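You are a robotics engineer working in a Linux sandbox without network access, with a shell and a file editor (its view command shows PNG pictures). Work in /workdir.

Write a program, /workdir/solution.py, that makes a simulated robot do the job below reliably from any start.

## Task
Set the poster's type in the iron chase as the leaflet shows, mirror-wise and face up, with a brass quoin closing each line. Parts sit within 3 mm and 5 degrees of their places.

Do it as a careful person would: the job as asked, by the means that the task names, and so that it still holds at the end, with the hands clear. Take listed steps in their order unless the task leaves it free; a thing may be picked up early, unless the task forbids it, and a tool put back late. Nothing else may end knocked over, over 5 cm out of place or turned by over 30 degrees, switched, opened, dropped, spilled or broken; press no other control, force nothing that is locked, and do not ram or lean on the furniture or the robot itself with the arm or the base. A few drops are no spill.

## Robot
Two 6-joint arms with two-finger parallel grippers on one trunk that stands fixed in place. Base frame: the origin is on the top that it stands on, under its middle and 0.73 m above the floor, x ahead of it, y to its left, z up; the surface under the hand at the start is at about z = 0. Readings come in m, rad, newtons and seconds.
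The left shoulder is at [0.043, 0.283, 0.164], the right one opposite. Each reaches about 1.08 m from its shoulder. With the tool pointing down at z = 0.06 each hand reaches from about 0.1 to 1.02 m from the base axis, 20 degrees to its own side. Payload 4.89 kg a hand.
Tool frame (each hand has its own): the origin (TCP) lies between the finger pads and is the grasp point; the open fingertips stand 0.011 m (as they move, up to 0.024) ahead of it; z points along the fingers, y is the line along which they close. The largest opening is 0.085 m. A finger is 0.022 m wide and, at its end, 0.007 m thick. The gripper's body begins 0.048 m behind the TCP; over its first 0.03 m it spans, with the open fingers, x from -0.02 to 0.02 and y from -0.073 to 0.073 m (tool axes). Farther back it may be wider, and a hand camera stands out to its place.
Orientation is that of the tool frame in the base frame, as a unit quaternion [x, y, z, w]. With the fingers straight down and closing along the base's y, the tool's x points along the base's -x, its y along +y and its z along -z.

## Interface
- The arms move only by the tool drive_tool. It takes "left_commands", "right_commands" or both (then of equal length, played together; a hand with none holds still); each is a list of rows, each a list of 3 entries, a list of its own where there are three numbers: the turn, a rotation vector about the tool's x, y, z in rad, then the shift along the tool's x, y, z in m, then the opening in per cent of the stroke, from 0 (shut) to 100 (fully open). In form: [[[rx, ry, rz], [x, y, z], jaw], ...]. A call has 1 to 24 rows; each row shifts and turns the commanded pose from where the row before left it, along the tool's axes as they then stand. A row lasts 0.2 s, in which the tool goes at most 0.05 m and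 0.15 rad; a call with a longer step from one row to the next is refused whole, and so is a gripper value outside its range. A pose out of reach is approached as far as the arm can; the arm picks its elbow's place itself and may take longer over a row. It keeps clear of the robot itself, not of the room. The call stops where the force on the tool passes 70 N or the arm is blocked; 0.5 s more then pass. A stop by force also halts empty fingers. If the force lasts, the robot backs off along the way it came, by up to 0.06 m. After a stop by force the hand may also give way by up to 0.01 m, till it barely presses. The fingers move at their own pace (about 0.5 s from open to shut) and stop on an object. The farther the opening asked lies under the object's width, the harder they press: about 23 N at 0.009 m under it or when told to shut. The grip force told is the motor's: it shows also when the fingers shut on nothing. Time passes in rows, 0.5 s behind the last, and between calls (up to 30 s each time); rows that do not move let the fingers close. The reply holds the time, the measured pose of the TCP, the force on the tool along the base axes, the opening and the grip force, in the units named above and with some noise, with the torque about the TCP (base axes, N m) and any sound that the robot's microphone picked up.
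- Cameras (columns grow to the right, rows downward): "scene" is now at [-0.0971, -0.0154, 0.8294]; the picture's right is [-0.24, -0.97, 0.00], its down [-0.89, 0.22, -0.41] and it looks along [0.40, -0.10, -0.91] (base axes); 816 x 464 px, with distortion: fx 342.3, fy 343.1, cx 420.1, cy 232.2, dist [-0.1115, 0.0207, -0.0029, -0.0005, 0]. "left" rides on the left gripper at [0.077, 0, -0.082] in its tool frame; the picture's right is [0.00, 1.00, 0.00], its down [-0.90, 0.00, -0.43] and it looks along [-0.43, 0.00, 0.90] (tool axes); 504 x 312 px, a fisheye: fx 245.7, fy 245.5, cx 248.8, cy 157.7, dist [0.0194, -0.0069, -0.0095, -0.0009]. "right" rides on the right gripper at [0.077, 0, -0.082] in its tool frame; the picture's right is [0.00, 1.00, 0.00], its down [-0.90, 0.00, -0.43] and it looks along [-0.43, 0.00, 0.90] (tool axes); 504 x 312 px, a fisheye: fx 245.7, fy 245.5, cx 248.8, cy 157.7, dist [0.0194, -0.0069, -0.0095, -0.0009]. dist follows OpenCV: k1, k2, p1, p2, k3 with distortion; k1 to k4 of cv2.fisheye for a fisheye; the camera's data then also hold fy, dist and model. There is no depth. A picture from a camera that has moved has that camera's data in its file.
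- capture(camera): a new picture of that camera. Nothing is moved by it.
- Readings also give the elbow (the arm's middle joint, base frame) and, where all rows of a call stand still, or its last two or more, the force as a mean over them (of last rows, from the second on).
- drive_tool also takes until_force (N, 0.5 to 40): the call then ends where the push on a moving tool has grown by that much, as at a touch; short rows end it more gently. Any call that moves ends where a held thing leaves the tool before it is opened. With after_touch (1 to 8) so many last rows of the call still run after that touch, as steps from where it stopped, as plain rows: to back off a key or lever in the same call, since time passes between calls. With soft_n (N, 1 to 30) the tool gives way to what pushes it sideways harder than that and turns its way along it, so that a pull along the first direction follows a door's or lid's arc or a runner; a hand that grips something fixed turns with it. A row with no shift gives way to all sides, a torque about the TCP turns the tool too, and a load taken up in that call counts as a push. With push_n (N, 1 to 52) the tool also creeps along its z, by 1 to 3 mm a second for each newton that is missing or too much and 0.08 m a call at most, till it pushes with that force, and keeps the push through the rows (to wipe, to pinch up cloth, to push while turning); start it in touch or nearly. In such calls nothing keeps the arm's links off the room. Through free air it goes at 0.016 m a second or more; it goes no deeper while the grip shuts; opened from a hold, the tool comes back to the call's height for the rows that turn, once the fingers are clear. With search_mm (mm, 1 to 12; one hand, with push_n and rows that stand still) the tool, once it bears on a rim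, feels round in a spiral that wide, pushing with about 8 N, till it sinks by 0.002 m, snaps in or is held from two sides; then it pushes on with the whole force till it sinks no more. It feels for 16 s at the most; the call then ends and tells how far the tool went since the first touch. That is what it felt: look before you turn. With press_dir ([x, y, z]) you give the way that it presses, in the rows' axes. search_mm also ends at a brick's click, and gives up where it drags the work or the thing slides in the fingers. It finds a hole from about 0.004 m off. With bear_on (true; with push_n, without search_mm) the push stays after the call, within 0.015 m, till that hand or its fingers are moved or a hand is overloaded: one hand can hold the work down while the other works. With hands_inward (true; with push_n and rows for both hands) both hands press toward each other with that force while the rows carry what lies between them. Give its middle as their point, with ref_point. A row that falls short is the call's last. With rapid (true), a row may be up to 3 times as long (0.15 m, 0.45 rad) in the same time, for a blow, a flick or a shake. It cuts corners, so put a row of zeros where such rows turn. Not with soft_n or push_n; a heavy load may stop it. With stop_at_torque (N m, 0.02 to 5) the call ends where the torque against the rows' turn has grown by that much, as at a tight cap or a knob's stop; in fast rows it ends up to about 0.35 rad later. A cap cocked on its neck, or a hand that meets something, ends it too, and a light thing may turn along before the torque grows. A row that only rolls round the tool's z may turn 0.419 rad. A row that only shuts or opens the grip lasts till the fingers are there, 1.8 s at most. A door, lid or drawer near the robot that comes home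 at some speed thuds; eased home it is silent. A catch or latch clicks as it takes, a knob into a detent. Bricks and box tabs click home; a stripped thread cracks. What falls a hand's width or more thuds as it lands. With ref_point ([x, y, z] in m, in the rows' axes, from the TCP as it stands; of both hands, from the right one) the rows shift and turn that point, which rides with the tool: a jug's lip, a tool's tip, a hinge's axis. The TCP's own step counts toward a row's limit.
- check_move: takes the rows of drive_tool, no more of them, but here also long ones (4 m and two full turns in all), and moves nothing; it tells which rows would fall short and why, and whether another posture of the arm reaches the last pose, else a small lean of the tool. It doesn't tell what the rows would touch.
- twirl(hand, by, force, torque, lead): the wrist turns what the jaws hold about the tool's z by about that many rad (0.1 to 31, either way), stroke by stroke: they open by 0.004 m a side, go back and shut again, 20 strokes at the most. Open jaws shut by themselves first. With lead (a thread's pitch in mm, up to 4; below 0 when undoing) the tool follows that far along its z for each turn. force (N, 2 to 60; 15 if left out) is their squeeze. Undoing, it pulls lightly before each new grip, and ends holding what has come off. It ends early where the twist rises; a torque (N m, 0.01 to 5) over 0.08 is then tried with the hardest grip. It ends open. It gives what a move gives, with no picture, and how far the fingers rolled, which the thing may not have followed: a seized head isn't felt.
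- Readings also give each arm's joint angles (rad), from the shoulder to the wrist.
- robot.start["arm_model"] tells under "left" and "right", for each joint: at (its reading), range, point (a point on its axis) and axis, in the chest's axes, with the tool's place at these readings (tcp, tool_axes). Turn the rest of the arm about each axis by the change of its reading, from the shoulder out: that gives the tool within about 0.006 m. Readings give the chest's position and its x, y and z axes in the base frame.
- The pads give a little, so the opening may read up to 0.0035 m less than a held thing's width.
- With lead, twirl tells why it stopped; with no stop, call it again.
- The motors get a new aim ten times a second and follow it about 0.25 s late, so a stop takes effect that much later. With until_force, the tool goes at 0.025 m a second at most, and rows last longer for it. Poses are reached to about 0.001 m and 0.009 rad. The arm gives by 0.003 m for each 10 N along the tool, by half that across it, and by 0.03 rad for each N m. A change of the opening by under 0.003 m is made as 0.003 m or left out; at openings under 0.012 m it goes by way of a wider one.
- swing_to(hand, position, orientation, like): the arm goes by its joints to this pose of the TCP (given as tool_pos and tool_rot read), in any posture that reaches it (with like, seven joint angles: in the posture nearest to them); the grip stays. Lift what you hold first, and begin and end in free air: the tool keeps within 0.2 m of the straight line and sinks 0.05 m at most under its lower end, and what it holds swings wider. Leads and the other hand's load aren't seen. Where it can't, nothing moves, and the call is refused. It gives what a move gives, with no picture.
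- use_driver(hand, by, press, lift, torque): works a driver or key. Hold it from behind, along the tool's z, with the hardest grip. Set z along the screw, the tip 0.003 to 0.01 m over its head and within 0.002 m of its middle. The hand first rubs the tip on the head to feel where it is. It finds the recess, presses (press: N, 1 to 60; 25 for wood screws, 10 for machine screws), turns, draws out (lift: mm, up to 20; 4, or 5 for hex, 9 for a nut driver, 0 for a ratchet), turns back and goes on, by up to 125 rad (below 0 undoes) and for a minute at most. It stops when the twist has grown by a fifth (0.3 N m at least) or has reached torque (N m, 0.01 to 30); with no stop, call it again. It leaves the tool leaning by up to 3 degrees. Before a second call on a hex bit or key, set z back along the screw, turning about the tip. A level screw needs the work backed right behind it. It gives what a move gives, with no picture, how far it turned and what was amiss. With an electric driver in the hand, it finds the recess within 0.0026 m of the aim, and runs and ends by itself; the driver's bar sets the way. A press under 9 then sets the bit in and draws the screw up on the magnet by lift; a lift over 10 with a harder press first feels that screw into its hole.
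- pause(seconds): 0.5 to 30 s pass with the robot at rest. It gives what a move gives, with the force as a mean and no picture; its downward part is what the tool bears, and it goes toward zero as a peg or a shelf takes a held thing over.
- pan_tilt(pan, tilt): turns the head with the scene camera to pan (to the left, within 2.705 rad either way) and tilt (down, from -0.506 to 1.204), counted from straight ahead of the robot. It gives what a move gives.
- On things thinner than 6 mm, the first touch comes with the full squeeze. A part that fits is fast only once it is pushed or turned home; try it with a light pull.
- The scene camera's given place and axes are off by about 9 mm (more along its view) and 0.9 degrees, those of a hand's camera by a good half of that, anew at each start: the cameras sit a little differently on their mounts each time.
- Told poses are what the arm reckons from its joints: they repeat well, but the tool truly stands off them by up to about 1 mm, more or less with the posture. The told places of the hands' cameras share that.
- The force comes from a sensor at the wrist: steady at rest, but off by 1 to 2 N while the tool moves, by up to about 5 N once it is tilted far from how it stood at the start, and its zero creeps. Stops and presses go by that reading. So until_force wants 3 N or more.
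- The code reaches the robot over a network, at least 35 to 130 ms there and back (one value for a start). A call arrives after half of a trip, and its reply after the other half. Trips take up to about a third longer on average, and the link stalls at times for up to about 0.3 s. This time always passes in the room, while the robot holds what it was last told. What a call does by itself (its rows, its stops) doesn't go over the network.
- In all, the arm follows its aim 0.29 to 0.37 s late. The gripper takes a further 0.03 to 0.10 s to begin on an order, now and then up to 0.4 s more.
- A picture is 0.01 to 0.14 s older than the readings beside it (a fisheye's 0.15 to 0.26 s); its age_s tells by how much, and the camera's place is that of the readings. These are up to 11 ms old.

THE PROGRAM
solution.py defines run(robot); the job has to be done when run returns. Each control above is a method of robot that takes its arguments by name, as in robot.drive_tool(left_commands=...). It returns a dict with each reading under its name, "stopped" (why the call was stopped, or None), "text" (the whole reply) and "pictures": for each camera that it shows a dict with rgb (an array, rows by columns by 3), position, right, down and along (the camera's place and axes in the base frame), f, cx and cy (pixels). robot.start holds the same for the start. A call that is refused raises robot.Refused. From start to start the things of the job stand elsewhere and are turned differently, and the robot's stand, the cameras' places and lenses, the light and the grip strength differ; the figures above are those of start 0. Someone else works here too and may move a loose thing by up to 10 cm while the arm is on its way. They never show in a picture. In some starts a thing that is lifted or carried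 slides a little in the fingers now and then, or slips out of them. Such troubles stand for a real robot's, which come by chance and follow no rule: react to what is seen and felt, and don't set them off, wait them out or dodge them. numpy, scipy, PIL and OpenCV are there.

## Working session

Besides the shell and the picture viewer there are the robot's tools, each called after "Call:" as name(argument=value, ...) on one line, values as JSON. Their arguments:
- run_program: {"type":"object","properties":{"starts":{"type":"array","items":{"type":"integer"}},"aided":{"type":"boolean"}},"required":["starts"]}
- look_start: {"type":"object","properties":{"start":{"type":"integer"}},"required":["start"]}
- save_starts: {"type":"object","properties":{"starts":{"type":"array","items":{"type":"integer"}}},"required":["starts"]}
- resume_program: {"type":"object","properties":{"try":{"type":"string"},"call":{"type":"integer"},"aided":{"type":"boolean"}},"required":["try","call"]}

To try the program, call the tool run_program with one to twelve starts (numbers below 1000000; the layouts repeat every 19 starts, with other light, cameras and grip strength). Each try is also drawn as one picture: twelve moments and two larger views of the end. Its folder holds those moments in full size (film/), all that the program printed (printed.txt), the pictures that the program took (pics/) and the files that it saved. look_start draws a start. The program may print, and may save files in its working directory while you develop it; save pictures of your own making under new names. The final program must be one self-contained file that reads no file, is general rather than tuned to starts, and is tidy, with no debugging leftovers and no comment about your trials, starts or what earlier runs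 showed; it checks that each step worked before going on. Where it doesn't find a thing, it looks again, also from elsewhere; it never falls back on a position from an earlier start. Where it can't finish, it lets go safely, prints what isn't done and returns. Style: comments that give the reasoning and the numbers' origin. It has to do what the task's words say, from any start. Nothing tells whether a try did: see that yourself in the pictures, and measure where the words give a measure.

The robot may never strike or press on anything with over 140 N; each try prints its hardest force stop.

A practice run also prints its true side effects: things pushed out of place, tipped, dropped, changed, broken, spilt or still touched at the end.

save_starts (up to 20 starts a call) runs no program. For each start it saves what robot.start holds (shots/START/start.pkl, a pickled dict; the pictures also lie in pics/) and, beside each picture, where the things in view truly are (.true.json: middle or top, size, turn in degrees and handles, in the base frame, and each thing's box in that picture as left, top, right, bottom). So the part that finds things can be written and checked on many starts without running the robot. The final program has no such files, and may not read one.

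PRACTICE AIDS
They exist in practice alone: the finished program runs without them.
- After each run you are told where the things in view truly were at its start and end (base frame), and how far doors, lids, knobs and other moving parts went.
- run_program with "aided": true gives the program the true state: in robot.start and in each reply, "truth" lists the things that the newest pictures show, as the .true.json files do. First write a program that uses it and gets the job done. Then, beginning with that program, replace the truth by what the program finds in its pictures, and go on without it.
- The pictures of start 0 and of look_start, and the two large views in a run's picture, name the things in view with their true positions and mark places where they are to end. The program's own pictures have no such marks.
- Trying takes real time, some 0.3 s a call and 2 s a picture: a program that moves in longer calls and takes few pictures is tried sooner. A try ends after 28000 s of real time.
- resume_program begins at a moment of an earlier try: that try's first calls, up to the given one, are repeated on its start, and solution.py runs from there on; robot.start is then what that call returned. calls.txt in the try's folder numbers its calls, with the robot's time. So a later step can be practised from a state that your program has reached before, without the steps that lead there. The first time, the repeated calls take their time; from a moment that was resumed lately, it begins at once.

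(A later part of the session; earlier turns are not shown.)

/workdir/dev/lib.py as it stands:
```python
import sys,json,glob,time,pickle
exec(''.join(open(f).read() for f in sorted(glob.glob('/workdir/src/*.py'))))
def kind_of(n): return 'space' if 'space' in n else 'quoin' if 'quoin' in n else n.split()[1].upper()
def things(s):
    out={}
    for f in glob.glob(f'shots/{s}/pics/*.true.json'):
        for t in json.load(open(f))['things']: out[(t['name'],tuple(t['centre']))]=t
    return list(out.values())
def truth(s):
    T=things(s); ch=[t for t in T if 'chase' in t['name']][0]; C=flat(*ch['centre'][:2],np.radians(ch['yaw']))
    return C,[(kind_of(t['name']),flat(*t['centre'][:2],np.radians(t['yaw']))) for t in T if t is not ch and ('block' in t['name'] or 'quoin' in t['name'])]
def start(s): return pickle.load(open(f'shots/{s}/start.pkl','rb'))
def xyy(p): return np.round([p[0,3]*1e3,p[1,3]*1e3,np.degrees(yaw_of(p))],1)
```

```bash
cd /workdir && wc -l src/*.py dev/*.py && cat src/70_job.py
```

```text
   119 src/10_head.py
   170 src/20_arm.py
   117 src/30_bot.py
   125 src/40_view.py
    77 src/45_edges.py
   304 src/50_parts.py
   292 src/60_eyes.py
   462 src/70_job.py
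    63 dev/90_dev.py
    26 dev/91_inject.py
    43 dev/base.py
   102 dev/cal1.py
    24 dev/cam.py
    29 dev/col.py
    41 dev/coll.py
    46 dev/coll2.py
    58 dev/exp1.py
    38 dev/feas.py
    25 dev/feas2.py
    15 dev/feas3.py
    28 dev/feas4.py
    24 dev/feas5.py
    41 dev/gl1.py
    32 dev/kin.py
    13 dev/lib.py
    30 dev/log.py
    10 dev/mont.py
    22 dev/orth19.py
    13 dev/replay.py
    21 dev/stats.py
     2 dev/sub.py
     5 dev/t1.py
    30 dev/t2.py
    19 dev/t3.py
    20 dev/t4.py
    18 dev/t5.py
    12 dev/t6.py
    13 dev/t7.py
     6 dev/t8.py
    16 dev/tri.py
    22 dev/tri2.py
    20 dev/val.py
  2593 total


# ---------------------------------------------------------------------------------------------------------------
# Handling
# ---------------------------------------------------------------------------------------------------------------

FINGER_HALF_WIDTH, FINGER_THICKNESS = 11 * MM, 12 * MM
TRAVEL_OPENING = PART_LENGTH + 12 * MM
HOVER = 45 * MM  # from here the hand's camera sees a part whole, in front of the fingers
SQUEEZE = 9 * MM  # asking for this much less than a part's width gives the full 23 N
DEPTH = RAIL_Z - BED_Z
STICK_OUT = 7 * MM  # how far a part stands out below the fingers: enough to enter its channel, yet a deep hold
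ENTRY_TILT = 0.13  # puts one end of a part 5.5 mm lower than the other
ENTRY_SIDE, ENTRY_GAP = 2.5 * MM, 4.5 * MM  # room left to the wall and to the part before; twice what the eyes may err
PRESS_OPENING = 21 * MM  # puts a fingertip on each half of a quoin
DETOUR_COST = 3.0  # for putting a part down once on the way; costs are roughly metres of travel
MAX_LEAN = 0.9  # of a hand that puts something down; any more brings its camera or wrist to the table
ATTEMPTS = 8


def tip_length(opening):
    """How far the fingertips stand ahead of the TCP, as felt on the table."""
    return np.interp(opening / MM, (21, 30, 42, 51, 64, 85), (23.9, 23.2, 21.9, 20.6, 17.6, 10.8)) * MM


@dataclass(eq=False)
class Grip:
    pose: np.ndarray  # of the tool
    hold: np.ndarray  # the tool's pose in the part's frame
    span: float
    opening: float
    cost: float = 0.0
    for_setting: bool = False


@dataclass
class Option:
    cost: float
    hand: str
    park: np.ndarray  # where the other arm waits
    part: Part
    grip: Grip


def setting_grips(part):
    """By its ends, so that the fingers stay over the rails, and 2 mm back from the side that meets the line.

    The hand may lean along the line, which takes it clear of the robot's post or the leaflet.
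    """
    flips = (0, np.pi) if part.kind in SAME_BOTH_WAYS else (0,)
    for lean, way, flip in product((0, 0.2, -0.2), (0, np.pi), flips if part.upright() else ()):
        overhang = FINGER_HALF_WIDTH + max(0.0, lean) * (BODY_Z - STICK_OUT) - WIDTH[part.kind] / 2
        hold = (shift(min(0.0, -overhang - 2 * MM), 0, STICK_OUT + abs(lean) * FINGER_HALF_WIDTH) @ turn(y=lean)
                @ turn(z=way) @ DOWN @ shift(z=-tip_length(PART_LENGTH)))
        yield Grip(part.pose @ turn(z=flip) @ hold, hold, PART_LENGTH, TRAVEL_OPENING, 6 * abs(lean), for_setting=True)


def entry_for(kind):
    """How far from its place, along the line and across it, and how tilted a part comes down to the channel."""
    return (-2 * MM, 0.0, 0.0) if kind == "quoin" else (-ENTRY_GAP, -ENTRY_SIDE, ENTRY_TILT)


def best_rest(kind, hold):
    """The best way (and how many more detours it means) to put a part down without the hand leaning too far."""
    detours = (0, 0, 0, 1, 1, 0) if kind == "space" else (0, 1, 1, 1, 1, 2)
    leans = [np.arccos(np.clip(-(rest @ hold)[2, 2], -1, 1)) for rest in RESTS]
    level = [abs((rest @ hold)[2, 1]) < 0.5 for rest in RESTS]  # the fingers must close sideways
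    best = min(range(len(RESTS)), key=lambda i: (leans[i] > MAX_LEAN or not level[i], detours[i], leans[i]))
    return RESTS[best], detours[best]


def moving_grips(part):
    """Grips that serve to take a part from a tight spot, or to turn a tumbled one by a quarter toward face up.

    The fingers close across any two faces that are nearly upright. The hand may lean, and come in a little askew.
    """
    for axis, way, skew in product(range(3), (-1, 1), (0, 0.26, -0.26)):
        normal, span = way * part.pose[:3, axis], 2 * half_size(part.kind)[axis]
        if abs(normal[2]) > 0.65:
            continue
        facing = (shift(*part.middle()) @ turn(z=np.arctan2(normal[1], normal[0]) - np.pi / 2)
                  @ turn(x=np.arcsin(normal[2])) @ turn(z=skew))
        opening = max(span + 12 * MM, np.ptp(part.corners() @ facing[:3, 1]) + 8 * MM)
        # The fingertips go to 6.5 mm under the part's middle, or less deep among things that are in the way.
        for lean, higher in product((0, 0.25, -0.25, 0.5, -0.5, 0.75, -0.75, 0.95), np.array([0, 4, 8, 11]) * MM):
            tip = facing @ shift(z=higher - 6.5 * MM + FINGER_HALF_WIDTH * abs(np.sin(lean)))
            pose = tip @ turn(y=lean) @ DOWN @ shift(z=-tip_length(span))
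            hold = np.linalg.inv(part.pose) @ pose
            yield Grip(pose, hold, span, opening, DETOUR_COST * (1 + 2 * best_rest(part.kind, hold)[1])
                       + 2 * abs(lean) + 2 * abs(normal[2]) + 8 * abs(skew) + 300 * higher)


class Job:
    def __init__(self, robot):
        self.bot = Bot(robot)
        self.eyes = Eyes(self.bot)
        self.shunned = []  # (hand, pose) that did not work out
        self.failures = Counter()  # by the number of the place that was being filled
        self.to_inspect = False  # after trouble, the set type may have been knocked

    def open_places(self):
        return [number for number in range(len(PLACES)) if number not in self.eyes.set]

    # --- choosing ---

    def low_gap(self, pose, opening, part):
        """The hand's least distance from the table, the chase and the other parts on its way down to a pose."""
        outside = opening / 2 + FINGER_THICKNESS
        fingers = [(x, side * y, tip_length(opening) - back, 0) for x, side, y, back in
                   product(np.linspace(-1, 1, 4) * FINGER_HALF_WIDTH, (-1, 1), (opening / 2, outside), (0, 0.01, 0.02, 0.035))]
        balls = np.vstack([fingers, HAND_BALLS[4:]])
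        centres = outer(pose, balls[:, :3])
        gaps = [centres[:, 2], box_distance(inner(self.eyes.chase, centres), (*CHASE_HALF, RAIL_Z))]
        gaps += [other.distance(centres) for other in (*self.eyes.loose, *self.eyes.set.values())
                 if other is not part and np.linalg.norm(other.pose[:2, 3] - pose[:2, 3]) < 0.2]
        return (np.min(gaps, axis=0) - balls[:, 3]).min()

    def rate(self, hand, poses):
        """What it costs a hand to go through some poses (inf if it cannot), and where the other arm waits meanwhile."""
        for margin, cost in ((0.025, 0.0), (0.015, 0.7), (0.008, 2.0)):
            park = self.bot.park_for(hand, poses, margin)
            if park is not None:
                postures = [self.bot.posture(hand)] + [posture_of(hand, pose) for pose in poses]
                cost += np.abs(np.diff(postures, axis=0)).sum(axis=0) @ POSTURE_SCALE
                cost += np.abs(park - self.bot.posture(HANDS[hand == "left"])) @ POSTURE_SCALE / 2
                cost += 5 * sum(h == hand and close_to(pose, shunned, 0.01, 0.1) for h, shunned in self.shunned for pose in poses)
                return cost, park
        return np.inf, None

    def best_option(self, part, grips, best=None):
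        """The cheapest way to take a part, unless the one given is cheaper. A setting grip must reach its place, too."""
        place = next((PLACES[number][1] for number in self.open_places() if PLACES[number][0] == part.kind), PLACES[-1][1])
        place = self.eyes.chase @ place @ shift(z=DEPTH - STICK_OUT)
        for grip in sorted(grips, key=lambda grip: grip.cost):
            if best and grip.cost > best.cost:
                break
            gap = self.low_gap(grip.pose, grip.opening, part)
            poses = [grip.pose @ shift(z=-HOVER), grip.pose]
            if grip.for_setting:
                poses += [shift(z=HOVER) @ place @ grip.hold, place @ grip.hold]
            for hand in HANDS * int(gap > 2 * MM):
                cost, park = self.rate(hand, poses)
                cost += grip.cost + 300 * max(0, 5 * MM - gap)
                if cost < (best.cost if best else np.inf):
                    best = Option(cost, hand, park, part, grip)
        return best

    def choose(self, kind):
        """The best way to a part of this kind: straight to the chase, by a detour, or else after moving a neighbour.

        A fallen part comes first, as it may lie in the way.
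        """
        eyes, best = self.eyes, None
        eyes.search([kind])
        parts = [part for part in eyes.loose if part.kind == kind and part.match >= GOOD_MATCH]
        parts = [part for part in eyes.loose if not part.upright()][:1] or parts
        if not parts:
            raise Trouble(f"no {kind} is to be found")
        for grips, part in product((setting_grips, moving_grips), parts):
            best = self.best_option(part, grips(part), best)
        if best is None:
            for other in eyes.loose:
                if other not in parts and any(part.distance(other.middle()) < 0.06 for part in parts):
                    best = self.best_option(other, moving_grips(other), best)
        if best is None:
            eyes.loose = [part for part in eyes.loose if part not in parts]  # to be looked at afresh
            raise Trouble(f"no hand can take the {kind}")
        return best

    def choose_clearing(self, rest):
        """A free spot for the held part, best one from which it is easily taken again.

        Returns the part as it would lie there and the other arm's park, or None.
        """
        eyes, held = self.eyes, self.eyes.held
        spots = grid((0.1, 0.6), (-0.45, 0.45), 0.025, np.abs(rest[2, :3]) @ half_size(held.kind)).reshape(-1, 3)
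        room = np.min([box_distance(inner(eyes.chase, spots), CHASE_HALF), easel_distance(self.bot.leaflet, spots) - 0.03,
                       *(part.distance(spots) for part in eyes.loose)], axis=0)
        # A hand that has to lean to turn the part over needs more room than one that comes straight down.
        merit = np.minimum(room, 0.06 if rest[2, 2] == 1 else 0.12) - 0.1 * np.linalg.norm(spots - (0.38, 0, 0), axis=1)
        best_cost, best = np.inf, None
        for rank in range(20):
            spot = spots[np.argmax(merit - (room < 0.035))]
            if room[np.argmax(merit - (room < 0.035))] < 0.035 or best_cost < 3 + rank / 2 + 4 * (rest[2, 2] < 1):
                break
            room[np.linalg.norm(spots - spot, axis=1) < 0.04] = 0
            for yaw in np.radians(np.arange(0, 360, 45)):
                part = part_around(held.kind, spot, turn(z=yaw) @ rest)
                pose = part.pose @ held.hold
                cost, park = self.rate(held.hand, [pose @ shift(z=-HOVER), pose])
                if cost < best_cost and self.low_gap(shift(z=8 * MM) @ pose, held.span + 14 * MM, part) > 4 * MM:
                    option = self.best_option(part, (setting_grips if part.upright() else moving_grips)(part))
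                    cost += option.cost if option else 30
                    if cost < best_cost:
                        best_cost, best = cost, (part, park)
        return best

    # --- doing ---

    def go(self, hand, park, pose):
        try:
            self.bot.make_way(hand, park)
            self.bot.travel(hand, pose)
        except NoWay:
            self.shunned.append((hand, pose))
            raise

    def holding(self):
        """Empty fingers close to 9 mm under a part's width. Hanging by its letter it reads 5 mm under, askew 5 over."""
        held = self.eyes.held
        return (held is not None and self.bot.opening[held.hand] < held.span
                and -6.5 * MM < self.bot.width(held.hand) - held.span < (3 if held.for_setting else 9) * MM)

    def fetch(self, kind):
        """Takes a part, right after a close look: it may have been moved, or misread from afar."""
        bot, eyes, shown = self.bot, self.eyes, []
        for _ in range(ATTEMPTS):
            option = self.choose(kind)
            hand, part, grip = option.hand, option.part, option.grip
            hover = grip.pose @ shift(z=-HOVER)
            seen_from_hover = part.upright() and grip.pose[2, 2] < -0.96
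            note("option", part.kind, xyy(part.pose), hand, round(option.cost, 1), grip.for_setting, round(grip.cost, 2), round(grip.pose[2, 2], 2))
            bot.opening[hand] = grip.opening
            if not part.upright() or part in shown and (close_to(bot.aim[hand], hover, 0.015, 0.3) or not seen_from_hover):
                break
            if seen_from_hover:
                self.go(hand, option.park, hover)
                shown = eyes.take_in(eyes.picture(hand))
            else:
                shown = eyes.look_at(part.middle(), 0.18) + [part]
        else:
            raise Trouble(f"no {kind} is where it seemed to be")
        self.go(hand, option.park, hover)
        bot.settle(hand)
        eyes.loose.remove(part)
        eyes.held = Held(hand, part.kind, grip.hold, grip.span, grip.for_setting)
        if bot.feel(hand, grip.pose, 5 * MM, 8):
            self.shunned.append((hand, grip.pose))
            raise Trouble(f"the fingers met something on their way down to the {part.kind}")
        bot.set_fingers(hand, grip.span - SQUEEZE)
        if not self.holding():
            self.shunned.append((hand, grip.pose))
            raise Trouble(f"the fingers closed to {bot.width(hand) / MM:.0f} mm on the {part.kind}")
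        if bot.straight(hand, hover, 0.015) or not self.holding():
            raise Trouble(f"the {part.kind} did not come up with the hand")

    def release(self):
        bot, held = self.bot, self.eyes.held
        bot.set_fingers(held.hand, max(held.span + 11 * MM, bot.width(held.hand) + 8 * MM))
        self.eyes.held = None
        bot.straight(held.hand, bot.aim[held.hand] @ shift(z=-HOVER), 0.015)

    def put_down(self):
        """Lays the held part on a free spot of the table, as near to face up as the hand can turn it."""
        bot, eyes, held = self.bot, self.eyes, self.eyes.held
        for _ in range(ATTEMPTS):
            # Failing the best rest, the hand goes straight down and the part lies as it comes.
            as_it_comes = DOWN @ turn(*step_between(held.hold, np.eye(4))[0])
            clearing = self.choose_clearing(best_rest(held.kind, held.hold)[0]) or self.choose_clearing(as_it_comes)
            if clearing is None:
                raise Trouble(f"there is no free spot for the {held.kind}")
            part, park = clearing
            pose = part.pose @ held.hold
            note("clearing", xyy(part.pose), np.round(part.pose[2, :3], 2), round(pose[2, 2], 2))
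            self.go(held.hand, park, pose @ shift(z=-HOVER))
            eyes.take_in(eyes.picture(held.hand))
            if all(other.distance(part.middle()) > 0.03 for other in eyes.loose):
                break
        # It may have slid down in the fingers by as much as they overlap it.
        if not bot.feel(held.hand, shift(z=6 * MM) @ pose, 4 * MM, 5):
            bot.feel(held.hand, shift(z=-6 * MM) @ pose, 1.5 * MM, 5)
        if not self.holding() or bot.pose(held.hand)[2, 3] > pose[2, 3] + 16 * MM:
            eyes.loose.append(replace(part, match=0.0))  # something seems to lie there
            raise Trouble(f"the {held.kind} did not get down to the table")
        self.release()
        if part.upright():
            eyes.loose.append(replace(part, match=GOOD_MATCH))
        else:
            eyes.examine(part.middle(), [part.kind])

    def in_slot(self, held, place, side, x, y, z, tilt=0.0):
        """The tool's pose that has a held part so far off its place; y and the tilt count toward one wall."""
        return self.eyes.chase @ place @ shift(x, side * y, z) @ turn(x=-side * tilt) @ held.hold

    def bring_over(self, place, failures):
        """Brings the held part over its place, and makes sure of the chase and the hold there.

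        Returns toward which of the channel's walls it is tilted (+1 or -1); after a failure, the other is preferred.
        """
        bot, eyes, held = self.bot, self.eyes, self.eyes.held
        x, y, tilt = entry_for(held.kind)

        def entry(side, z):
            return self.in_slot(held, place, side, x, y, z, tilt)

        for attempt in range(ATTEMPTS):
            ways = {side: self.rate(held.hand, [entry(side, HOVER), entry(side, DEPTH)]) for side in (1, -1)}
            side = min(ways, key=lambda side: ways[side][0] + 0.5 * (side == (-1) ** failures))
            if ways[side][1] is None:
                held.for_setting = False
                raise Trouble(f"the {held.hand} hand does not reach the {held.kind}'s place")
            self.go(held.hand, ways[side][1], entry(side, HOVER))
            view = eyes.picture(held.hand)
            # The entry copes with 4 mm. A picture that finds more every time is not believed; then touch decides.
            if not self.holding() or (abs(eyes.slid(view)) > 4 * MM and failures % 3 != 2):
                held.for_setting = False
                raise Trouble(f"the {held.kind} has slid in the fingers")
            # From here the chase's ends may be out of sight; then a look from farther off has to do.
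            if not eyes.measure_chase(view, eyes.chase) and attempt == 0:
                eyes.view_chase([held.hand])
            if close_to(bot.aim[held.hand], entry(side, HOVER), 0.01, 0.2):
                return side
        raise Trouble("the chase does not stay in one place")

    def insert(self, place, side):
        """Sets the held part by touch, as the channel leaves it only 1 mm of play. Tells whether it felt seated.

        A block's low end dips into the channel and finds the wall; levelled there, it goes in till the fingers are
        just above the rails, is pushed against the line and let go. A quoin's taper makes up for the eyes' error, so
        it goes in upright, closes the line and is pressed home with the fingertips.
        """
        bot, eyes, held = self.bot, self.eyes, self.eyes.held

        def feel(*goal, step=1 * MM, force=TOUCH_N):
            """Returns whether there was a touch, and the part's x, y and z as in_slot counts them."""
            touched = bot.feel(held.hand, self.in_slot(held, place, side, *goal), step, force)
            where = inner(eyes.chase @ place, held.at(bot.pose(held.hand)).pose[:3, 3]) * (1, side, 1)
            note("  feel", np.round(np.array(goal[:3]) / MM, 1), touched, np.round(where / MM, 1), np.round(bot.reading[held.hand + "_wrist_force"], 1))
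            demand(eyes.held is None or self.holding(), "has left the fingers")
            return touched, where

        def demand(condition, complaint):
            if not condition:
                held.for_setting &= self.failures.total() % 2 == 0  # every other time, it is taken afresh
                raise Trouble(f"the {held.kind} {complaint}")

        (x, y, tilt), inside = entry_for(held.kind), DEPTH - STICK_OUT + 1.5 * MM
        demand(not feel(x, y, DEPTH + 12 * MM if held.kind == "quoin" else DEPTH + 5 * MM, tilt, step=4 * MM)[0], "met something above its place")
        if held.kind == "quoin":
            z = feel(x, y, DEPTH - 3 * MM, step=2 * MM, force=6)[1][2]
            demand(z < DEPTH - 1 * MM, "does not go into its gap")
        else:
            touched, where = feel(x, y, DEPTH - 2 * MM, tilt, step=2 * MM)
            z = where[2] + 0.5 * MM * touched  # dragging on the rail would feel like the wall
            demand(z < DEPTH + 3 * MM, "does not dip into the channel")
            touched, where = feel(x, 4 * MM, z, tilt)
            demand(touched, "does not meet the channel's wall")
            y = where[1] - 0.3 * MM
            z = feel(x, y, inside, step=1.5 * MM, force=6)[1][2]
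            demand(z < DEPTH - 1.5 * MM, "does not go into the channel")
        touched, where = feel(6 * MM, y, z, force=5)
        demand(touched and where[0] > -4 * MM, "does not meet the line where it should end")
        if held.kind != "quoin":
            self.release()
            return True
        feel(where[0] - 0.3 * MM, y, inside, force=6)
        self.release()
        bot.set_fingers(held.hand, PRESS_OPENING)
        top = PLAIN_HEIGHT["quoin"] - STICK_OUT + tip_length(PRESS_OPENING) - tip_length(PART_LENGTH)
        feel(0, 0, top + 7 * MM, step=4 * MM)
        z = feel(0, 0, top - 5 * MM, step=1.5 * MM, force=12)[1][2]
        bot.opening[held.hand] = TRAVEL_OPENING
        bot.straight(held.hand, self.in_slot(held, place, side, 0, 0, HOVER), 0.015)
        return abs(z - top) < 2.5 * MM

    def confirm(self, number, view):
        """Counts a part as set if the picture shows it so, or else three from other sides. Raises Trouble if not."""
        eyes, (kind, place) = self.eyes, PLACES[number]
        part = Part(kind, eyes.chase @ place, 1.0)
        eyes.set.pop(number, None)
        if not (view and eyes.in_place(view, part)):
            found = eyes.find_again(kind, part.middle())
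            if not (found and found.sits_as(part)):
                # There is no room to put it back unless the rest of its line comes out as well.
                eyes.loose += [eyes.set.pop(later) for later in sorted(eyes.set, reverse=True)
                               if later > number and PLACES[later][1][1, 3] == place[1, 3]]
                raise Trouble(f"the {kind} is not in its place")
            eyes.loose.remove(found)
        eyes.set[number] = part

    def inspect(self):
        eyes = self.eyes
        view = eyes.view_chase()
        for number in sorted(eyes.set):
            self.confirm(number, view)
        self.to_inspect = False

    def get_clear(self):
        """After trouble: takes the hands up from among the parts, and looks for a part that got away."""
        bot, eyes = self.bot, self.eyes
        lost = None if self.holding() else eyes.held
        if lost:
            eyes.held = None
            bot.set_fingers(lost.hand, max(lost.span + 11 * MM, bot.width(lost.hand) + 3 * MM))
        for hand in HANDS:
            low = TRAVEL_FLOOR + 0.025 - bot.aim[hand][2, 3]
            if low > 5 * MM:
                bot.straight(hand, bot.aim[hand] @ shift(z=-low), 0.01)
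        if lost:
            eyes.find_again(lost.kind, lost.at(bot.aim[lost.hand]).middle())

    def fill(self, number):
        eyes, (kind, place) = self.eyes, PLACES[number]
        for _ in range(ATTEMPTS):
            if eyes.held and eyes.held.for_setting and eyes.held.kind == kind:
                hand = eyes.held.hand
                seated = self.insert(place, self.bring_over(place, self.failures[number]))
                view = eyes.picture(hand)
                if not eyes.measure_chase(view, eyes.chase):
                    view = eyes.view_chase()
                return self.confirm(number, view if seated else None)
            if eyes.held:
                self.put_down()
            if self.to_inspect and all(part.upright() for part in eyes.loose):
                self.inspect()
            self.fetch(kind)
        raise Trouble(f"the {kind} cannot be taken by its ends")

    def do(self):
        bot, eyes = self.bot, self.eyes
        for hand in HANDS:  # the hands start about as high as the leaflet's top
            bot.opening[hand] = TRAVEL_OPENING
            bot.straight(hand, shift(z=0.06) @ bot.aim[hand])
            bot.travel(hand, PARKS[0])
        eyes.get_bearings()
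        eyes.search(ALL_KINDS)
        while True:
            number = min(self.open_places(), default=None)
            try:
                self.get_clear()
                if number is None:
                    return self.inspect()
                note("=====", PLACES[number][0])
                self.fill(number)
            except Trouble as trouble:
                self.failures[number] += 1
                if self.failures[number] == ATTEMPTS:
                    raise
                self.to_inspect = bool(eyes.set)
                print(f"Trying again: {trouble}.")

    def finish(self):
        """Lays down what a hand still holds, and takes both hands up and away."""
        for _ in range(2):
            with suppress(Trouble, self.bot.robot.Refused):
                self.get_clear()
                if self.eyes.held:
                    self.put_down()
        for hand in HANDS:
            with suppress(Trouble, self.bot.robot.Refused):
                self.bot.travel(hand, PARKS[0])


def run(robot):
    job = Job(robot)
    try:
        job.do()
    except (Trouble, robot.Refused) as trouble:
        print(f"Giving up: {trouble}.")
    job.finish()
    left = [f"{PLACES[number][0]} (line {1 + (number >= len(LINES[0]))})" for number in job.open_places()]
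    print(f"Not set: {', '.join(left)}." if left else "Both lines are set and closed.")
```

```bash
cd /workdir && cat dev/feas5.py && cat dev/feas4.py && ls runs | tail -20
```

```text
# plans the recovery from every fallen pose that a run's log holds
exec(open('/workdir/dev/log.py').read().split("if __name__")[0])
def note(*a): pass
class R:
    def __init__(s,st): s.start=st
for run in sys.argv[1:]:
    L=load(run); s=int(run.split('start')[1])%19; done=[]
    for e in L:
        f=[p for p in parts(e['loose']) if not p.upright() and p.match>0]
        if not f or any(np.linalg.norm(f[0].middle()-d)<.006 for d in done): continue
        done.append(f[0].middle()); job=Job(R(start(s))); E=job.eyes; E.chase=e['chase']; job.bot.leaflet=e['leaflet']; E.loose=parts(e['loose']); E.set=dict(enumerate(parts(e['set'])))
        for h in HANDS: job.bot.aim[h]=Skeleton(h,PARKS[0]).tool[0]
        E.search=lambda k:None; out=[]; t0=time.time()
        for tries in range(5):
            try: o=job.choose(f[0].kind)
            except Trouble as t: out.append(str(t)); break
            if o.grip.for_setting: out.append('set'); break
            E.loose.remove(o.part); job.bot.aim[HANDS[o.hand=='left']]=Skeleton(HANDS[o.hand=='left'],o.park).tool[0]; job.bot.aim[o.hand]=o.grip.pose
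            E.held=Held(o.hand,o.part.kind,o.grip.hold,o.grip.span,False)
            c=job.choose_clearing(best_rest(o.part.kind,o.grip.hold)[0])
            if c is None: out.append('NO SPOT'); break
            part=c[0]; part.match=1; E.loose.append(part); job.bot.aim[o.hand]=part.pose@o.grip.hold
            out.append(f"<{o.part.kind[:2]} {o.cost:.0f} {o.grip.cost:.1f} span {o.grip.span*1e3:.0f} -> {np.round(part.pose[2,:3]).astype(int)}>"); E.held=None
        print(run,e['n'],f[0].kind,np.round(f[0].middle()*1e3),np.round(f[0].pose[2,:3],1),f'{time.time()-t0:.0f}s',*out,flush=True)
# plays the choices of all 16 steps on the true layouts, without a robot
exec(open('/workdir/dev/lib.py').read())
def note(*a): pass
class R:
    def __init__(s,st): s.start=st
for s in map(int,sys.argv[1:]):
    st=start(s); job=Job(R(st)); C,P=truth(s); t0=time.time()
    job.bot.leaflet=find_leaflet(View(st['pictures']['scene'])); job.eyes.chase=C
    if job.bot.leaflet is None: print(s,'no leaflet'); continue
    for h in HANDS: job.bot.aim[h]=Skeleton(h,PARKS[0]).tool[0]
    job.eyes.loose=[Part(k,p,1.0) for k,p in P]; job.eyes.search=lambda k:None; out=[]
    for n,(kind,place) in enumerate(PLACES):
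        if not any(p.kind==kind for p in job.eyes.loose): job.eyes.loose.append(Part(kind,flat(.33,.3*np.sign(-C[1,3]),0),1.0)); out.append('(made up)')
        for tries in range(4):
            try: o=job.choose(kind)
            except Trouble as e: out.append(f'{kind}:FAIL'); break
            job.eyes.loose.remove(o.part); job.bot.aim[HANDS[o.hand=='left']]=Skeleton(HANDS[o.hand=='left'],o.park).tool[0]
            job.bot.aim[o.hand]=o.grip.pose
            if o.grip.for_setting:
                job.bot.aim[o.hand]=C@place@o.grip.hold
                g=max(job.bot.room(o.hand,pk).pose_gap(job.bot.aim[o.hand]) for pk in PARKS)
                out.append(f"{kind[:2]}:{o.cost:.0f}{'L' if o.grip.cost else ''}"+(f'[{g*1e3:.0f}]' if g<.02 else '')); break
            job.eyes.held=Held(o.hand,o.part.kind,o.grip.hold,o.grip.span,False)
            part,park=job.choose_clearing(best_rest(o.part.kind,o.grip.hold)[0]); part.match=1; job.eyes.loose.append(part); job.eyes.held=None
            job.bot.aim[o.hand]=part.pose@o.grip.hold
            out.append(f"<{o.part.kind[:2]} {o.cost:.0f} {o.grip.cost:.1f}>")
        job.eyes.set[n]=Part(kind,C@place,1.0)
    print(s,f'{time.time()-t0:.0f}s',' '.join(out),flush=True)
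014_start18
014_start2
014_start4
014_start5
014_start7
014_start9
015_start0
015_start11
015_start13
015_start14
015_start17
015_start18
015_start2
015_start9
016_start15
016_start16
016_start22
016_start4
016_start5
016_start7
```

```bash
cd /workdir && cat src/10_head.py src/20_arm.py src/30_bot.py
```

```text
"""Sets RODA DE / LEITURA in the iron chase, mirror-wise and face up, with a quoin closing each line.

Lengths are in metres and angles in radians unless a name or comment says otherwise. A pose is a 4x4 matrix.
"""
from collections import Counter
from contextlib import suppress
from dataclasses import dataclass, replace
from functools import cache
from itertools import product

import cv2
import numpy as np
from scipy.ndimage import gaussian_filter1d, map_coordinates
from scipy.optimize import least_squares, minimize
from scipy.spatial.transform import Rotation

MM = 0.001
UP = np.array([0.0, 0.0, 1.0])
HANDS = ("left", "right")


class Trouble(Exception):
    """A step did not work; the message says what was seen or felt."""


class NoWay(Trouble):
    """An arm cannot get to a pose; it has not moved."""


# ---------------------------------------------------------------------------------------------------------------
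# Poses and shapes
# ---------------------------------------------------------------------------------------------------------------

def shift(x=0.0, y=0.0, z=0.0):
    pose = np.eye(4)
    pose[:3, 3] = x, y, z
    return pose


def turn(x=0.0, y=0.0, z=0.0):
    pose = np.eye(4)
    pose[:3, :3] = Rotation.from_rotvec([x, y, z]).as_matrix()
    return pose


def flat(x, y, yaw, z=0.0):
    return shift(x, y, z) @ turn(z=yaw)


def yaw_of(pose):
    return np.arctan2(pose[1, 0], pose[0, 0])


def wrap(angle, period=2 * np.pi):
    return (angle + period / 2) % period - period / 2


def outer(pose, points):
    """Points given in the pose's frame, in the base frame."""
    return np.asarray(points) @ pose[:3, :3].T + pose[:3, 3]


def inner(pose, points):
    """Points given in the base frame, in the pose's frame."""
    return (np.asarray(points) - pose[:3, 3]) @ pose[:3, :3]


def step_between(a, b):
    """Rotation vector and shift that lead from pose a to pose b, in a's axes."""
    step = np.linalg.inv(a) @ b
    return Rotation.from_matrix(step[:3, :3]).as_rotvec(), step[:3, 3]


def close_to(a, b, length, angle):
    rotation, offset = step_between(a, b)
    return np.linalg.norm(offset) <= length and np.linalg.norm(rotation) <= angle


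def box_distance(points, half):
    """Signed distance from a box round the origin (two or three dimensions)."""
    over = np.abs(points[..., :len(half)]) - half
    return np.linalg.norm(np.maximum(over, 0), axis=-1) + np.minimum(over.max(axis=-1), 0)


def segment_distance(points, a, b):
    along = np.clip(((points - a) * (b - a)).sum(-1) / ((b - a) ** 2).sum(-1), 0, 1)
    return np.linalg.norm(points - a - along[..., None] * (b - a), axis=-1)


DOWN = turn(y=np.pi)  # fingers straight down, closing along y


# ---------------------------------------------------------------------------------------------------------------
# The job's things. Sizes were measured in close pictures. A thing's frame stands in the middle of its underside.
# ---------------------------------------------------------------------------------------------------------------

# The leaflet's steps, in their order. In the chase's frame the FRENTE plate lies toward -y; the first line is the
# channel far from it, and each line runs from +x to -x because type reads mirror-wise.
LINES = (("R", "O", "D", "A", "space", "D", "E", "quoin"), ("L", "E", "I", "T", "U", "R", "A", "quoin"))
LINE_Y = (32.5 * MM, -32.5 * MM)
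CHASE_HALF = np.array([122.8, 75.8]) * MM
CHANNEL_HALF = np.array([101.0, 21.5]) * MM  # a full line leaves 1 mm of play along it, and 1 mm across
RAIL_Z, BED_Z = 18 * MM, 8 * MM
PLATE_MIDDLE, PLATE_HALF = np.array([0.0, -65.5]) * MM, np.array([35.2, 6.7]) * MM

# A part's y is its letter's "up"; all are equally long that way.
PART_LENGTH = 42 * MM
WIDTH = {kind: mm * MM for kind, mm in dict(R=27, O=28, D=26.5, A=29, E=24, L=25, I=18, T=28, U=30,
                                            space=20, quoin=20).items()}
BODY_Z, FACE_Z = 20 * MM, 23 * MM  # top of the body, and of the inked relief on it
TAPER, TAPER_HEIGHT = 3.5 * MM, 9 * MM  # a quoin is a wedge: all four sides draw in toward its underside
SAME_BOTH_WAYS = ("O", "I", "space", "quoin")
# Each part's kind and its pose in the chase's frame, in the order of setting, with the lines packed toward +x.
PLACES = [(kind, shift(CHANNEL_HALF[0] - sum(WIDTH[k] for k in line[:i]) - WIDTH[kind] / 2, y, BED_Z))
          for line, y in zip(LINES, LINE_Y) for i, kind in enumerate(line)]
ALL_KINDS = [kind for kind, _ in PLACES]

# The leaflet's easel leans away from the robot; its frame stands in the middle of its front edge.
LEAFLET_HALF_WIDTH, LEAFLET_HEIGHT, LEAFLET_SLOPE = 0.21, 0.26, np.radians(63)


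# ---------------------------------------------------------------------------------------------------------------
# The arms' geometry. Link lengths and joint ranges are those of robot.start["arm_model"]; the left arm mirrors
# the right one. A posture is (base turn, wrist's reach, wrist's height, wrist's pitch, wrist's swing, roll):
# along a straight line between two postures a tool that points down stays so, keeps its height and meets no
# joint's end.
# ---------------------------------------------------------------------------------------------------------------

MIRROR = {"left": np.array([1.0, -1.0, 1.0]), "right": np.ones(3)}
ARM_FOOT = np.array([0.06, -0.42, 0.0])
SHOULDER_Z, SHOULDER_SIDE, ELBOW_SIDE, WRIST_SIDE = 0.164, 0.138, -0.131, 0.127
UPPER_ARM, FOREARM, WRIST_LINK, TOOL_LENGTH = 0.425, 0.392, 0.1, 0.242
JOINT_LOW = np.array([-2.967, -1.658, 0.035, -1.152, 0.3, -3.054]) + 0.03  # the swing is kept off its singular zero
JOINT_HIGH = np.array([2.967, 1.955, 2.862, 4.765, 2.84, 3.054]) - 0.03
POSTURE_SCALE = np.array([0.5, 1.0, 1.0, 0.3, 0.3, 0.1])  # roughly the metres that the hand moves per unit

# Balls (x, y, z, radius; tool frame) that cover the real hand, its camera and the fingers open round a part ...
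HAND_BALLS = np.array([(0, y * 0.032, 0.008, 0.013) for y in (-1, 1)] + [(0, y * 0.042, -0.015, 0.016) for y in (-1, 1)]
                      + [(0, y * 0.048, -0.04, 0.023) for y in (-1, 1)] + [(0, y * 0.04, -0.066, 0.026) for y in (-1, 1)]
                      + [(-0.036, y * 0.014, -0.102, 0.024) for y in (-1, 1)]
                      + [(0.052, 0, -0.1, 0.02), (0.082, 0, -0.099, 0.021)]
                      + [(0, 0, z, 0.041) for z in (-0.105, -0.14, -0.175, -0.21)])
# ... and the wider ones that the robot's own guard keeps clear of its body, as check_move shows them.
GUARD_BALLS = np.array([(0, y * 0.046, 0.004, 0.015) for y in (-1, 1)] + [(0, y * 0.053, -0.054, 0.031) for y in (-1, 1)]
                       + [(0.084, 0, -0.099, 0.02), (-0.026, 0, -0.087, 0.04)]
                       + [(0, 0, z, 0.053) for z in (-0.089, -0.125, -0.16)] + [(0, 0, -0.2, 0.045)])
# The head's post as capsules (from, to, radius), and the bracket on it, which the guard does not know.
POST = ((np.array([0, 0, 0.0]), np.array([0, 0, 0.04]), 0.05), (np.array([-0.005, 0, 0.1]), np.array([-0.1, 0, 0.75]), 0.018),
        (np.array([-0.1, 0, 0.8]), np.array([-0.1, 0, 0.86]), 0.08))
BRACKET_MIDDLE, BRACKET_HALF = np.array([-0.0165, 0, 0.0955]), np.array([0.0885, 0.028, 0.0075])
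ROOM_HALF_WIDTH = 0.74  # the table's ends, with a wall close beyond one of them
WALL_BEHIND_LEAFLET = 0.21


def posture_of(hand, pose):
    """The posture (elbow up) that puts the tool at this pose, or None."""
    tool_x, tool_z = pose[:3, 0] * MIRROR[hand], pose[:3, 2] * MIRROR[hand]
    wrist = pose[:3, 3] * MIRROR[hand] - TOOL_LENGTH * tool_z - ARM_FOOT
    sideways = (SHOULDER_SIDE + ELBOW_SIDE + WRIST_SIDE) / np.hypot(*wrist[:2])
    if sideways > 0.95:
        return None
    base = wrap(np.arctan2(wrist[1], wrist[0]) - np.arcsin(sideways))
    ahead, side = np.array([np.cos(base), np.sin(base), 0]), np.array([-np.sin(base), np.cos(base), 0])
    pitch = np.arctan2(-tool_z @ ahead, -tool_z[2])
    link = np.cos(pitch) * ahead - np.sin(pitch) * UP
    wrist = wrist - WRIST_LINK * link
    return np.array([base, wrist @ ahead, wrist[2] - SHOULDER_Z, pitch, np.arccos(np.clip(tool_z @ side, -1, 1)),
                     np.arctan2(-tool_x @ np.cross(tool_z, link), -tool_x @ link)])


class Skeleton:
    """Where an arm's links are at each of some postures (rows)."""

    def __init__(self, hand, postures):
        base, reach, height, pitch, swing, roll = np.atleast_2d(postures).T[:, :, None]
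        elbow = np.arccos(np.clip((reach ** 2 + height ** 2 - UPPER_ARM ** 2 - FOREARM ** 2)
                                  / (2 * UPPER_ARM * FOREARM), -1, 1))
        lift = np.arctan2(reach, height) - np.arctan2(FOREARM * np.sin(elbow), UPPER_ARM + FOREARM * np.cos(elbow))
        joints = np.hstack([base, lift, elbow, lift + elbow - pitch, swing, roll])
        self.in_range = ((joints > JOINT_LOW) & (joints < JOINT_HIGH)).all(axis=1)

        ahead = np.hstack([np.cos(base), np.sin(base), 0 * base])
        side = np.cross(UP, ahead)
        link = np.cos(pitch) * ahead - np.sin(pitch) * UP
        tool_z = np.cos(swing) * side - np.sin(swing) * (np.sin(pitch) * ahead + np.cos(pitch) * UP)
        tool_x = -np.cos(roll) * link - np.sin(roll) * np.cross(tool_z, link)
        foot = ARM_FOOT + 0 * ahead
        ahead, side, link, tool_z, tool_x, foot = (v * MIRROR[hand] for v in (ahead, side, link, tool_z, tool_x, foot))
        shoulder = foot + SHOULDER_SIDE * side + SHOULDER_Z * UP
        elbow_outside = shoulder + UPPER_ARM * (np.sin(lift) * ahead + np.cos(lift) * UP)
        elbow_inside = elbow_outside + ELBOW_SIDE * side
        wrist1 = shoulder + reach * ahead + height * UP + ELBOW_SIDE * side
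        wrist2 = wrist1 + WRIST_SIDE * side
        wrist3 = wrist2 + WRIST_LINK * link
        self.tool = np.tile(np.eye(4), (len(base), 1, 1))
        self.tool[:, :3] = np.stack([tool_x, np.cross(tool_z, tool_x), tool_z, wrist3 + TOOL_LENGTH * tool_z], axis=-1)
        # Capsules as wide as the guard takes them.
        self.trunk = [(foot + 0.02 * UP, foot + 0.183 * UP, 0.094), (shoulder - 0.1 * side, shoulder + 0.013 * side, 0.077),
                      (shoulder, elbow_outside, 0.07)]
        self.limb = [(elbow_inside, elbow_outside, 0.07), (elbow_inside, wrist1, 0.05)]
        self.wrist = [(wrist1 - 0.013 * side, wrist2, 0.046), (wrist2, wrist3, 0.046)]

    def balls(self, capsules, in_tool=np.zeros((0, 4)), count=4):
        """Centres (posture, ball, xyz) and radii of balls strung along capsules and of others fixed to the tool."""
        centres = [np.linspace(a, b, count, axis=1) for a, b, _ in capsules]
        centres.append(in_tool[:, :3] @ self.tool[:, :3, :3].transpose(0, 2, 1) + self.tool[:, None, :3, 3])
        return np.concatenate(centres, axis=1), np.r_[np.repeat([r for _, _, r in capsules], count), in_tool[:, 3]]


def capsule_gap(balls, capsules):
    centres, radii = balls
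    return np.min([(segment_distance(centres, a[..., None, :], b[..., None, :]) - r - radii).min(axis=1)
                   for a, b, r in capsules], axis=0)


def easel_distance(leaflet, points):
    back, across, z = np.moveaxis(inner(leaflet, points), -1, 0)
    return np.max([z * np.cos(LEAFLET_SLOPE) - back * np.sin(LEAFLET_SLOPE), z - LEAFLET_HEIGHT,
                   np.abs(across) - LEAFLET_HALF_WIDTH], axis=0)


class Room:
    """Everything that one arm has to keep clear of, but for the low things on the table."""

    def __init__(self, hand, other_posture, leaflet):
        self.hand, self.leaflet = hand, leaflet
        other = Skeleton(HANDS[hand == "left"], other_posture)
        tool = other.tool[0]
        self.other_arm = other.trunk + other.limb + other.wrist + [
            (outer(tool, (0, 0, -TOOL_LENGTH)), outer(tool, (0, 0, -0.02)), 0.1)]

    def gap(self, postures, floor):
        """The narrowest gap at each posture; the whole hand also has to stay above the floor height."""
        arm = Skeleton(self.hand, postures)
        guarded, limbs = arm.balls(arm.wrist, GUARD_BALLS), arm.balls(arm.trunk[2:] + arm.limb, count=9)
        gaps = [np.where(arm.in_range, 1.0, -1.0), capsule_gap(guarded, arm.trunk + list(POST)),
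                capsule_gap(guarded, self.other_arm), capsule_gap(limbs, self.other_arm + list(POST))]
        for centres, radii in (arm.balls(arm.wrist, HAND_BALLS), limbs):
            nearest = np.min([easel_distance(self.leaflet, centres), box_distance(centres - BRACKET_MIDDLE, BRACKET_HALF),
                              WALL_BEHIND_LEAFLET - inner(self.leaflet, centres)[..., 0],
                              ROOM_HALF_WIDTH - np.abs(centres[..., 1]), centres[..., 2] - floor], axis=0)
            gaps.append((nearest - radii).min(axis=1))
        return np.min(gaps, axis=0)

    def pose_gap(self, *poses):
        """The narrowest gap at these poses of the tool, which may be down at the table."""
        postures = [posture_of(self.hand, pose) for pose in poses]
        return -1.0 if any(p is None for p in postures) else self.gap(np.array(postures), -0.02).min()

    def route(self, start, goal, floor, margin, rng):
        """Closely spaced postures from start to goal (two random trees grown toward each other), or None."""
        ends = np.array([start, goal])
        end_gaps = self.gap(ends, floor)

        def between(a, b):
            return np.linspace(a, b, 2 + int(np.linalg.norm((b - a) * POSTURE_SCALE) / 0.012))

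        def free(a, b):
            # An end in a tight spot cannot have the whole margin, so the demand grows with the distance from it.
            way = between(a, b)
            from_ends = np.linalg.norm((way[:, None] - ends) * POSTURE_SCALE, axis=2)
            demand = np.minimum(margin, (end_gaps - 2 * MM + 0.08 * from_ends).min(axis=1))
            return bool((self.gap(way, floor) >= demand).all())

        corners = [start, goal] if free(start, goal) else None
        trees = [[[start]], [[goal]]]  # each node is kept as its whole way from the root
        for attempt in range(600):
            if corners:
                break
            spread = np.array([0.8, 0.2, 0.15, 0.4, 0.4, 1.2]) * min(1.0, 0.2 + attempt / 100)
            node = start + rng.random() ** (1 + attempt % 2) * (goal - start) + rng.uniform(-1, 1, 6) * spread
            if self.gap(node, floor)[0] < min(margin, end_gaps.min()):
                continue
            joined = []
            for tree in trees:
                way = min(tree, key=lambda w: np.linalg.norm((w[-1] - node) * POSTURE_SCALE))
                if free(way[-1], node):
                    tree.append(way + [node])
                    joined.append(tree[-1])
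            if len(joined) == 2:
                corners = joined[0] + joined[1][-2::-1]
        if not corners:
            return None
        way = np.vstack([between(a, b) for a, b in zip(corners, corners[1:])])
        for _ in range(25 * (len(corners) > 2)):  # pull the way taut
            i, j = sorted(rng.integers(len(way), size=2))
            if j > i + 2 and free(way[i], way[j]):
                way = np.vstack([way[:i], between(way[i], way[j]), way[j + 1:]])
        return way


# ---------------------------------------------------------------------------------------------------------------
# Moving
# ---------------------------------------------------------------------------------------------------------------

STROKE = 0.085
ROWS_PER_CALL = 24
ROW_SHIFT, ROW_TURN = 0.04, 0.13  # a little under the 0.05 m and 0.15 rad that a row may have
TOUCH_N = 4.0  # the wrist's force reading wanders by 1 to 2 N on the move
TRAVEL_FLOOR = 0.05  # twice a part's height: the hand clears one that lies on another or on the chase
# Where an idle arm waits with its hand high: ahead, turned outward, and turned inward, which swings the
# shoulder's housing to the back and frees the table in front of it.
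PARKS = [np.array([base, reach, height, 0, np.pi / 2, 0])
         for base, reach, height in ((-0.3, 0.15, 0.55), (-0.8, 0.15, 0.55), (1.4, 0.12, 0.62))]


class Bot:
    """Moves the arms to poses. drive_tool's rows count from the pose last commanded, so that is kept here."""

    def __init__(self, robot):
        self.robot, self.reading = robot, robot.start
        self.aim = {hand: self.pose(hand) for hand in HANDS}
        self.opening = {hand: STROKE for hand in HANDS}
        self.leaflet = flat(2.0, 0.0, 0.0)  # until it has been seen, the hands stay above its height
        self.rng = np.random.default_rng(0)

    def pose(self, hand):
        pose = shift(*self.reading[hand + "_tool_pos"])
        pose[:3, :3] = Rotation.from_quat(self.reading[hand + "_tool_rot"]).as_matrix()
        return pose

    def posture(self, hand):
        return posture_of(hand, self.aim[hand])

    def width(self, hand):
        return self.reading[hand + "_grip_width"]

    def room(self, hand, other_posture=None):
        if other_posture is None:
            other_posture = self.posture(HANDS[hand == "left"])
        return Room(hand, other_posture, self.leaflet)

    def rows(self, hand, poses):
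        jaw = float(np.clip(100 * self.opening[hand] / STROKE, 0, 100))
        return {hand + "_commands": [[v.tolist() for v in step_between(a, b)] + [jaw]
                                     for a, b in zip([self.aim[hand]] + poses, poses)]}

    def drive(self, hand, poses, **options):
        """Goes through the poses, a row each. Returns why the arm was stopped on the way, or None."""
        for first in range(0, len(poses), ROWS_PER_CALL):
            batch = poses[first:first + ROWS_PER_CALL]
            self.reading = self.robot.drive_tool(**self.rows(hand, batch), **options)
            short = not close_to(batch[-1], self.pose(hand), 12 * MM, 0.05)  # half of that may be lag and drift
            stopped = self.reading["stopped"] or ("the arm fell short" if short else None)
            self.aim[hand] = self.pose(hand) if stopped else batch[-1]
            if stopped:
                return stopped
        return None

    def settle(self, hand):
        """Lets the arm come to rest and takes its aim anew: a slight error in angle makes it drift over a long way."""
        self.reading = self.robot.pause(seconds=0.5)
        self.aim[hand] = shift(*(self.pose(hand) - self.aim[hand])[:3, 3]) @ self.aim[hand]

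    def straight(self, hand, goal, step=ROW_SHIFT, **options):
        start = self.aim[hand]
        rotation, offset = step_between(start, goal)
        count = 1 + int(max(np.linalg.norm(offset) / step, np.linalg.norm(rotation) / min(ROW_TURN, 15 * step)))
        return self.drive(hand, [start @ shift(*offset * part) @ turn(*rotation * part)
                                 for part in np.arange(1, count + 1) / count], **options)

    def feel(self, hand, goal, step=1.5 * MM, force=TOUCH_N):
        """A slow straight move that ends at a touch. Tells whether there was one."""
        return self.straight(hand, goal, step, until_force=force) is not None

    def set_fingers(self, hand, opening):
        self.opening[hand] = opening
        self.drive(hand, [self.aim[hand]])

    def travel(self, hand, goal, floor=TRAVEL_FLOOR):
        """Goes through free air to a pose or a posture. A way that the robot's guard rejects is planned wider."""
        goal = goal if goal.ndim == 1 else posture_of(hand, goal)
        for margin in (0.025, 0.012, 0.04, 0.006):
            way = self.room(hand).route(self.posture(hand), goal, floor, margin, self.rng)
            if way is None:
                continue
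            fine, poses = list(Skeleton(hand, way).tool), [self.aim[hand]]
            for pose, following in zip(fine, fine[1:]):
                if not close_to(poses[-1], following, ROW_SHIFT, ROW_TURN):
                    poses.append(pose)
            poses = poses[1:] + fine[-1:]
            if self.allowed(hand, poses):
                stopped = self.drive(hand, poses)
                if stopped:
                    raise Trouble(f"the {hand} arm was stopped on its way: {stopped}")
                return
        raise NoWay(f"the {hand} arm has no free way")

    def allowed(self, hand, poses):
        """Asks the robot, with the poses thinned out to one call's rows."""
        every = -(-len(poses) // ROWS_PER_CALL)
        return "fall short" not in self.robot.check_move(**self.rows(hand, poses[::-every][::-1]))["text"]

    def park_for(self, hand, poses, margin):
        """The posture in which the other arm leaves this hand room for the poses (its present one first), or None."""
        present = self.posture(HANDS[hand == "left"])
        parks = sorted(PARKS, key=lambda park: np.abs(park - present).max() > 0.05)
        return next((park for park in parks if self.room(hand, park).pose_gap(*poses) >= margin), None)

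    def make_way(self, hand, park):
        """Takes the other arm to its waiting place; this one steps aside first if it is in the way of that."""
        other = HANDS[hand == "left"]
        if np.abs(park - self.posture(other)).max() > 0.05:
            if self.room(other).gap(park, TRAVEL_FLOOR)[0] < 0.03:
                self.travel(hand, PARKS[0])
            self.travel(other, park)
```

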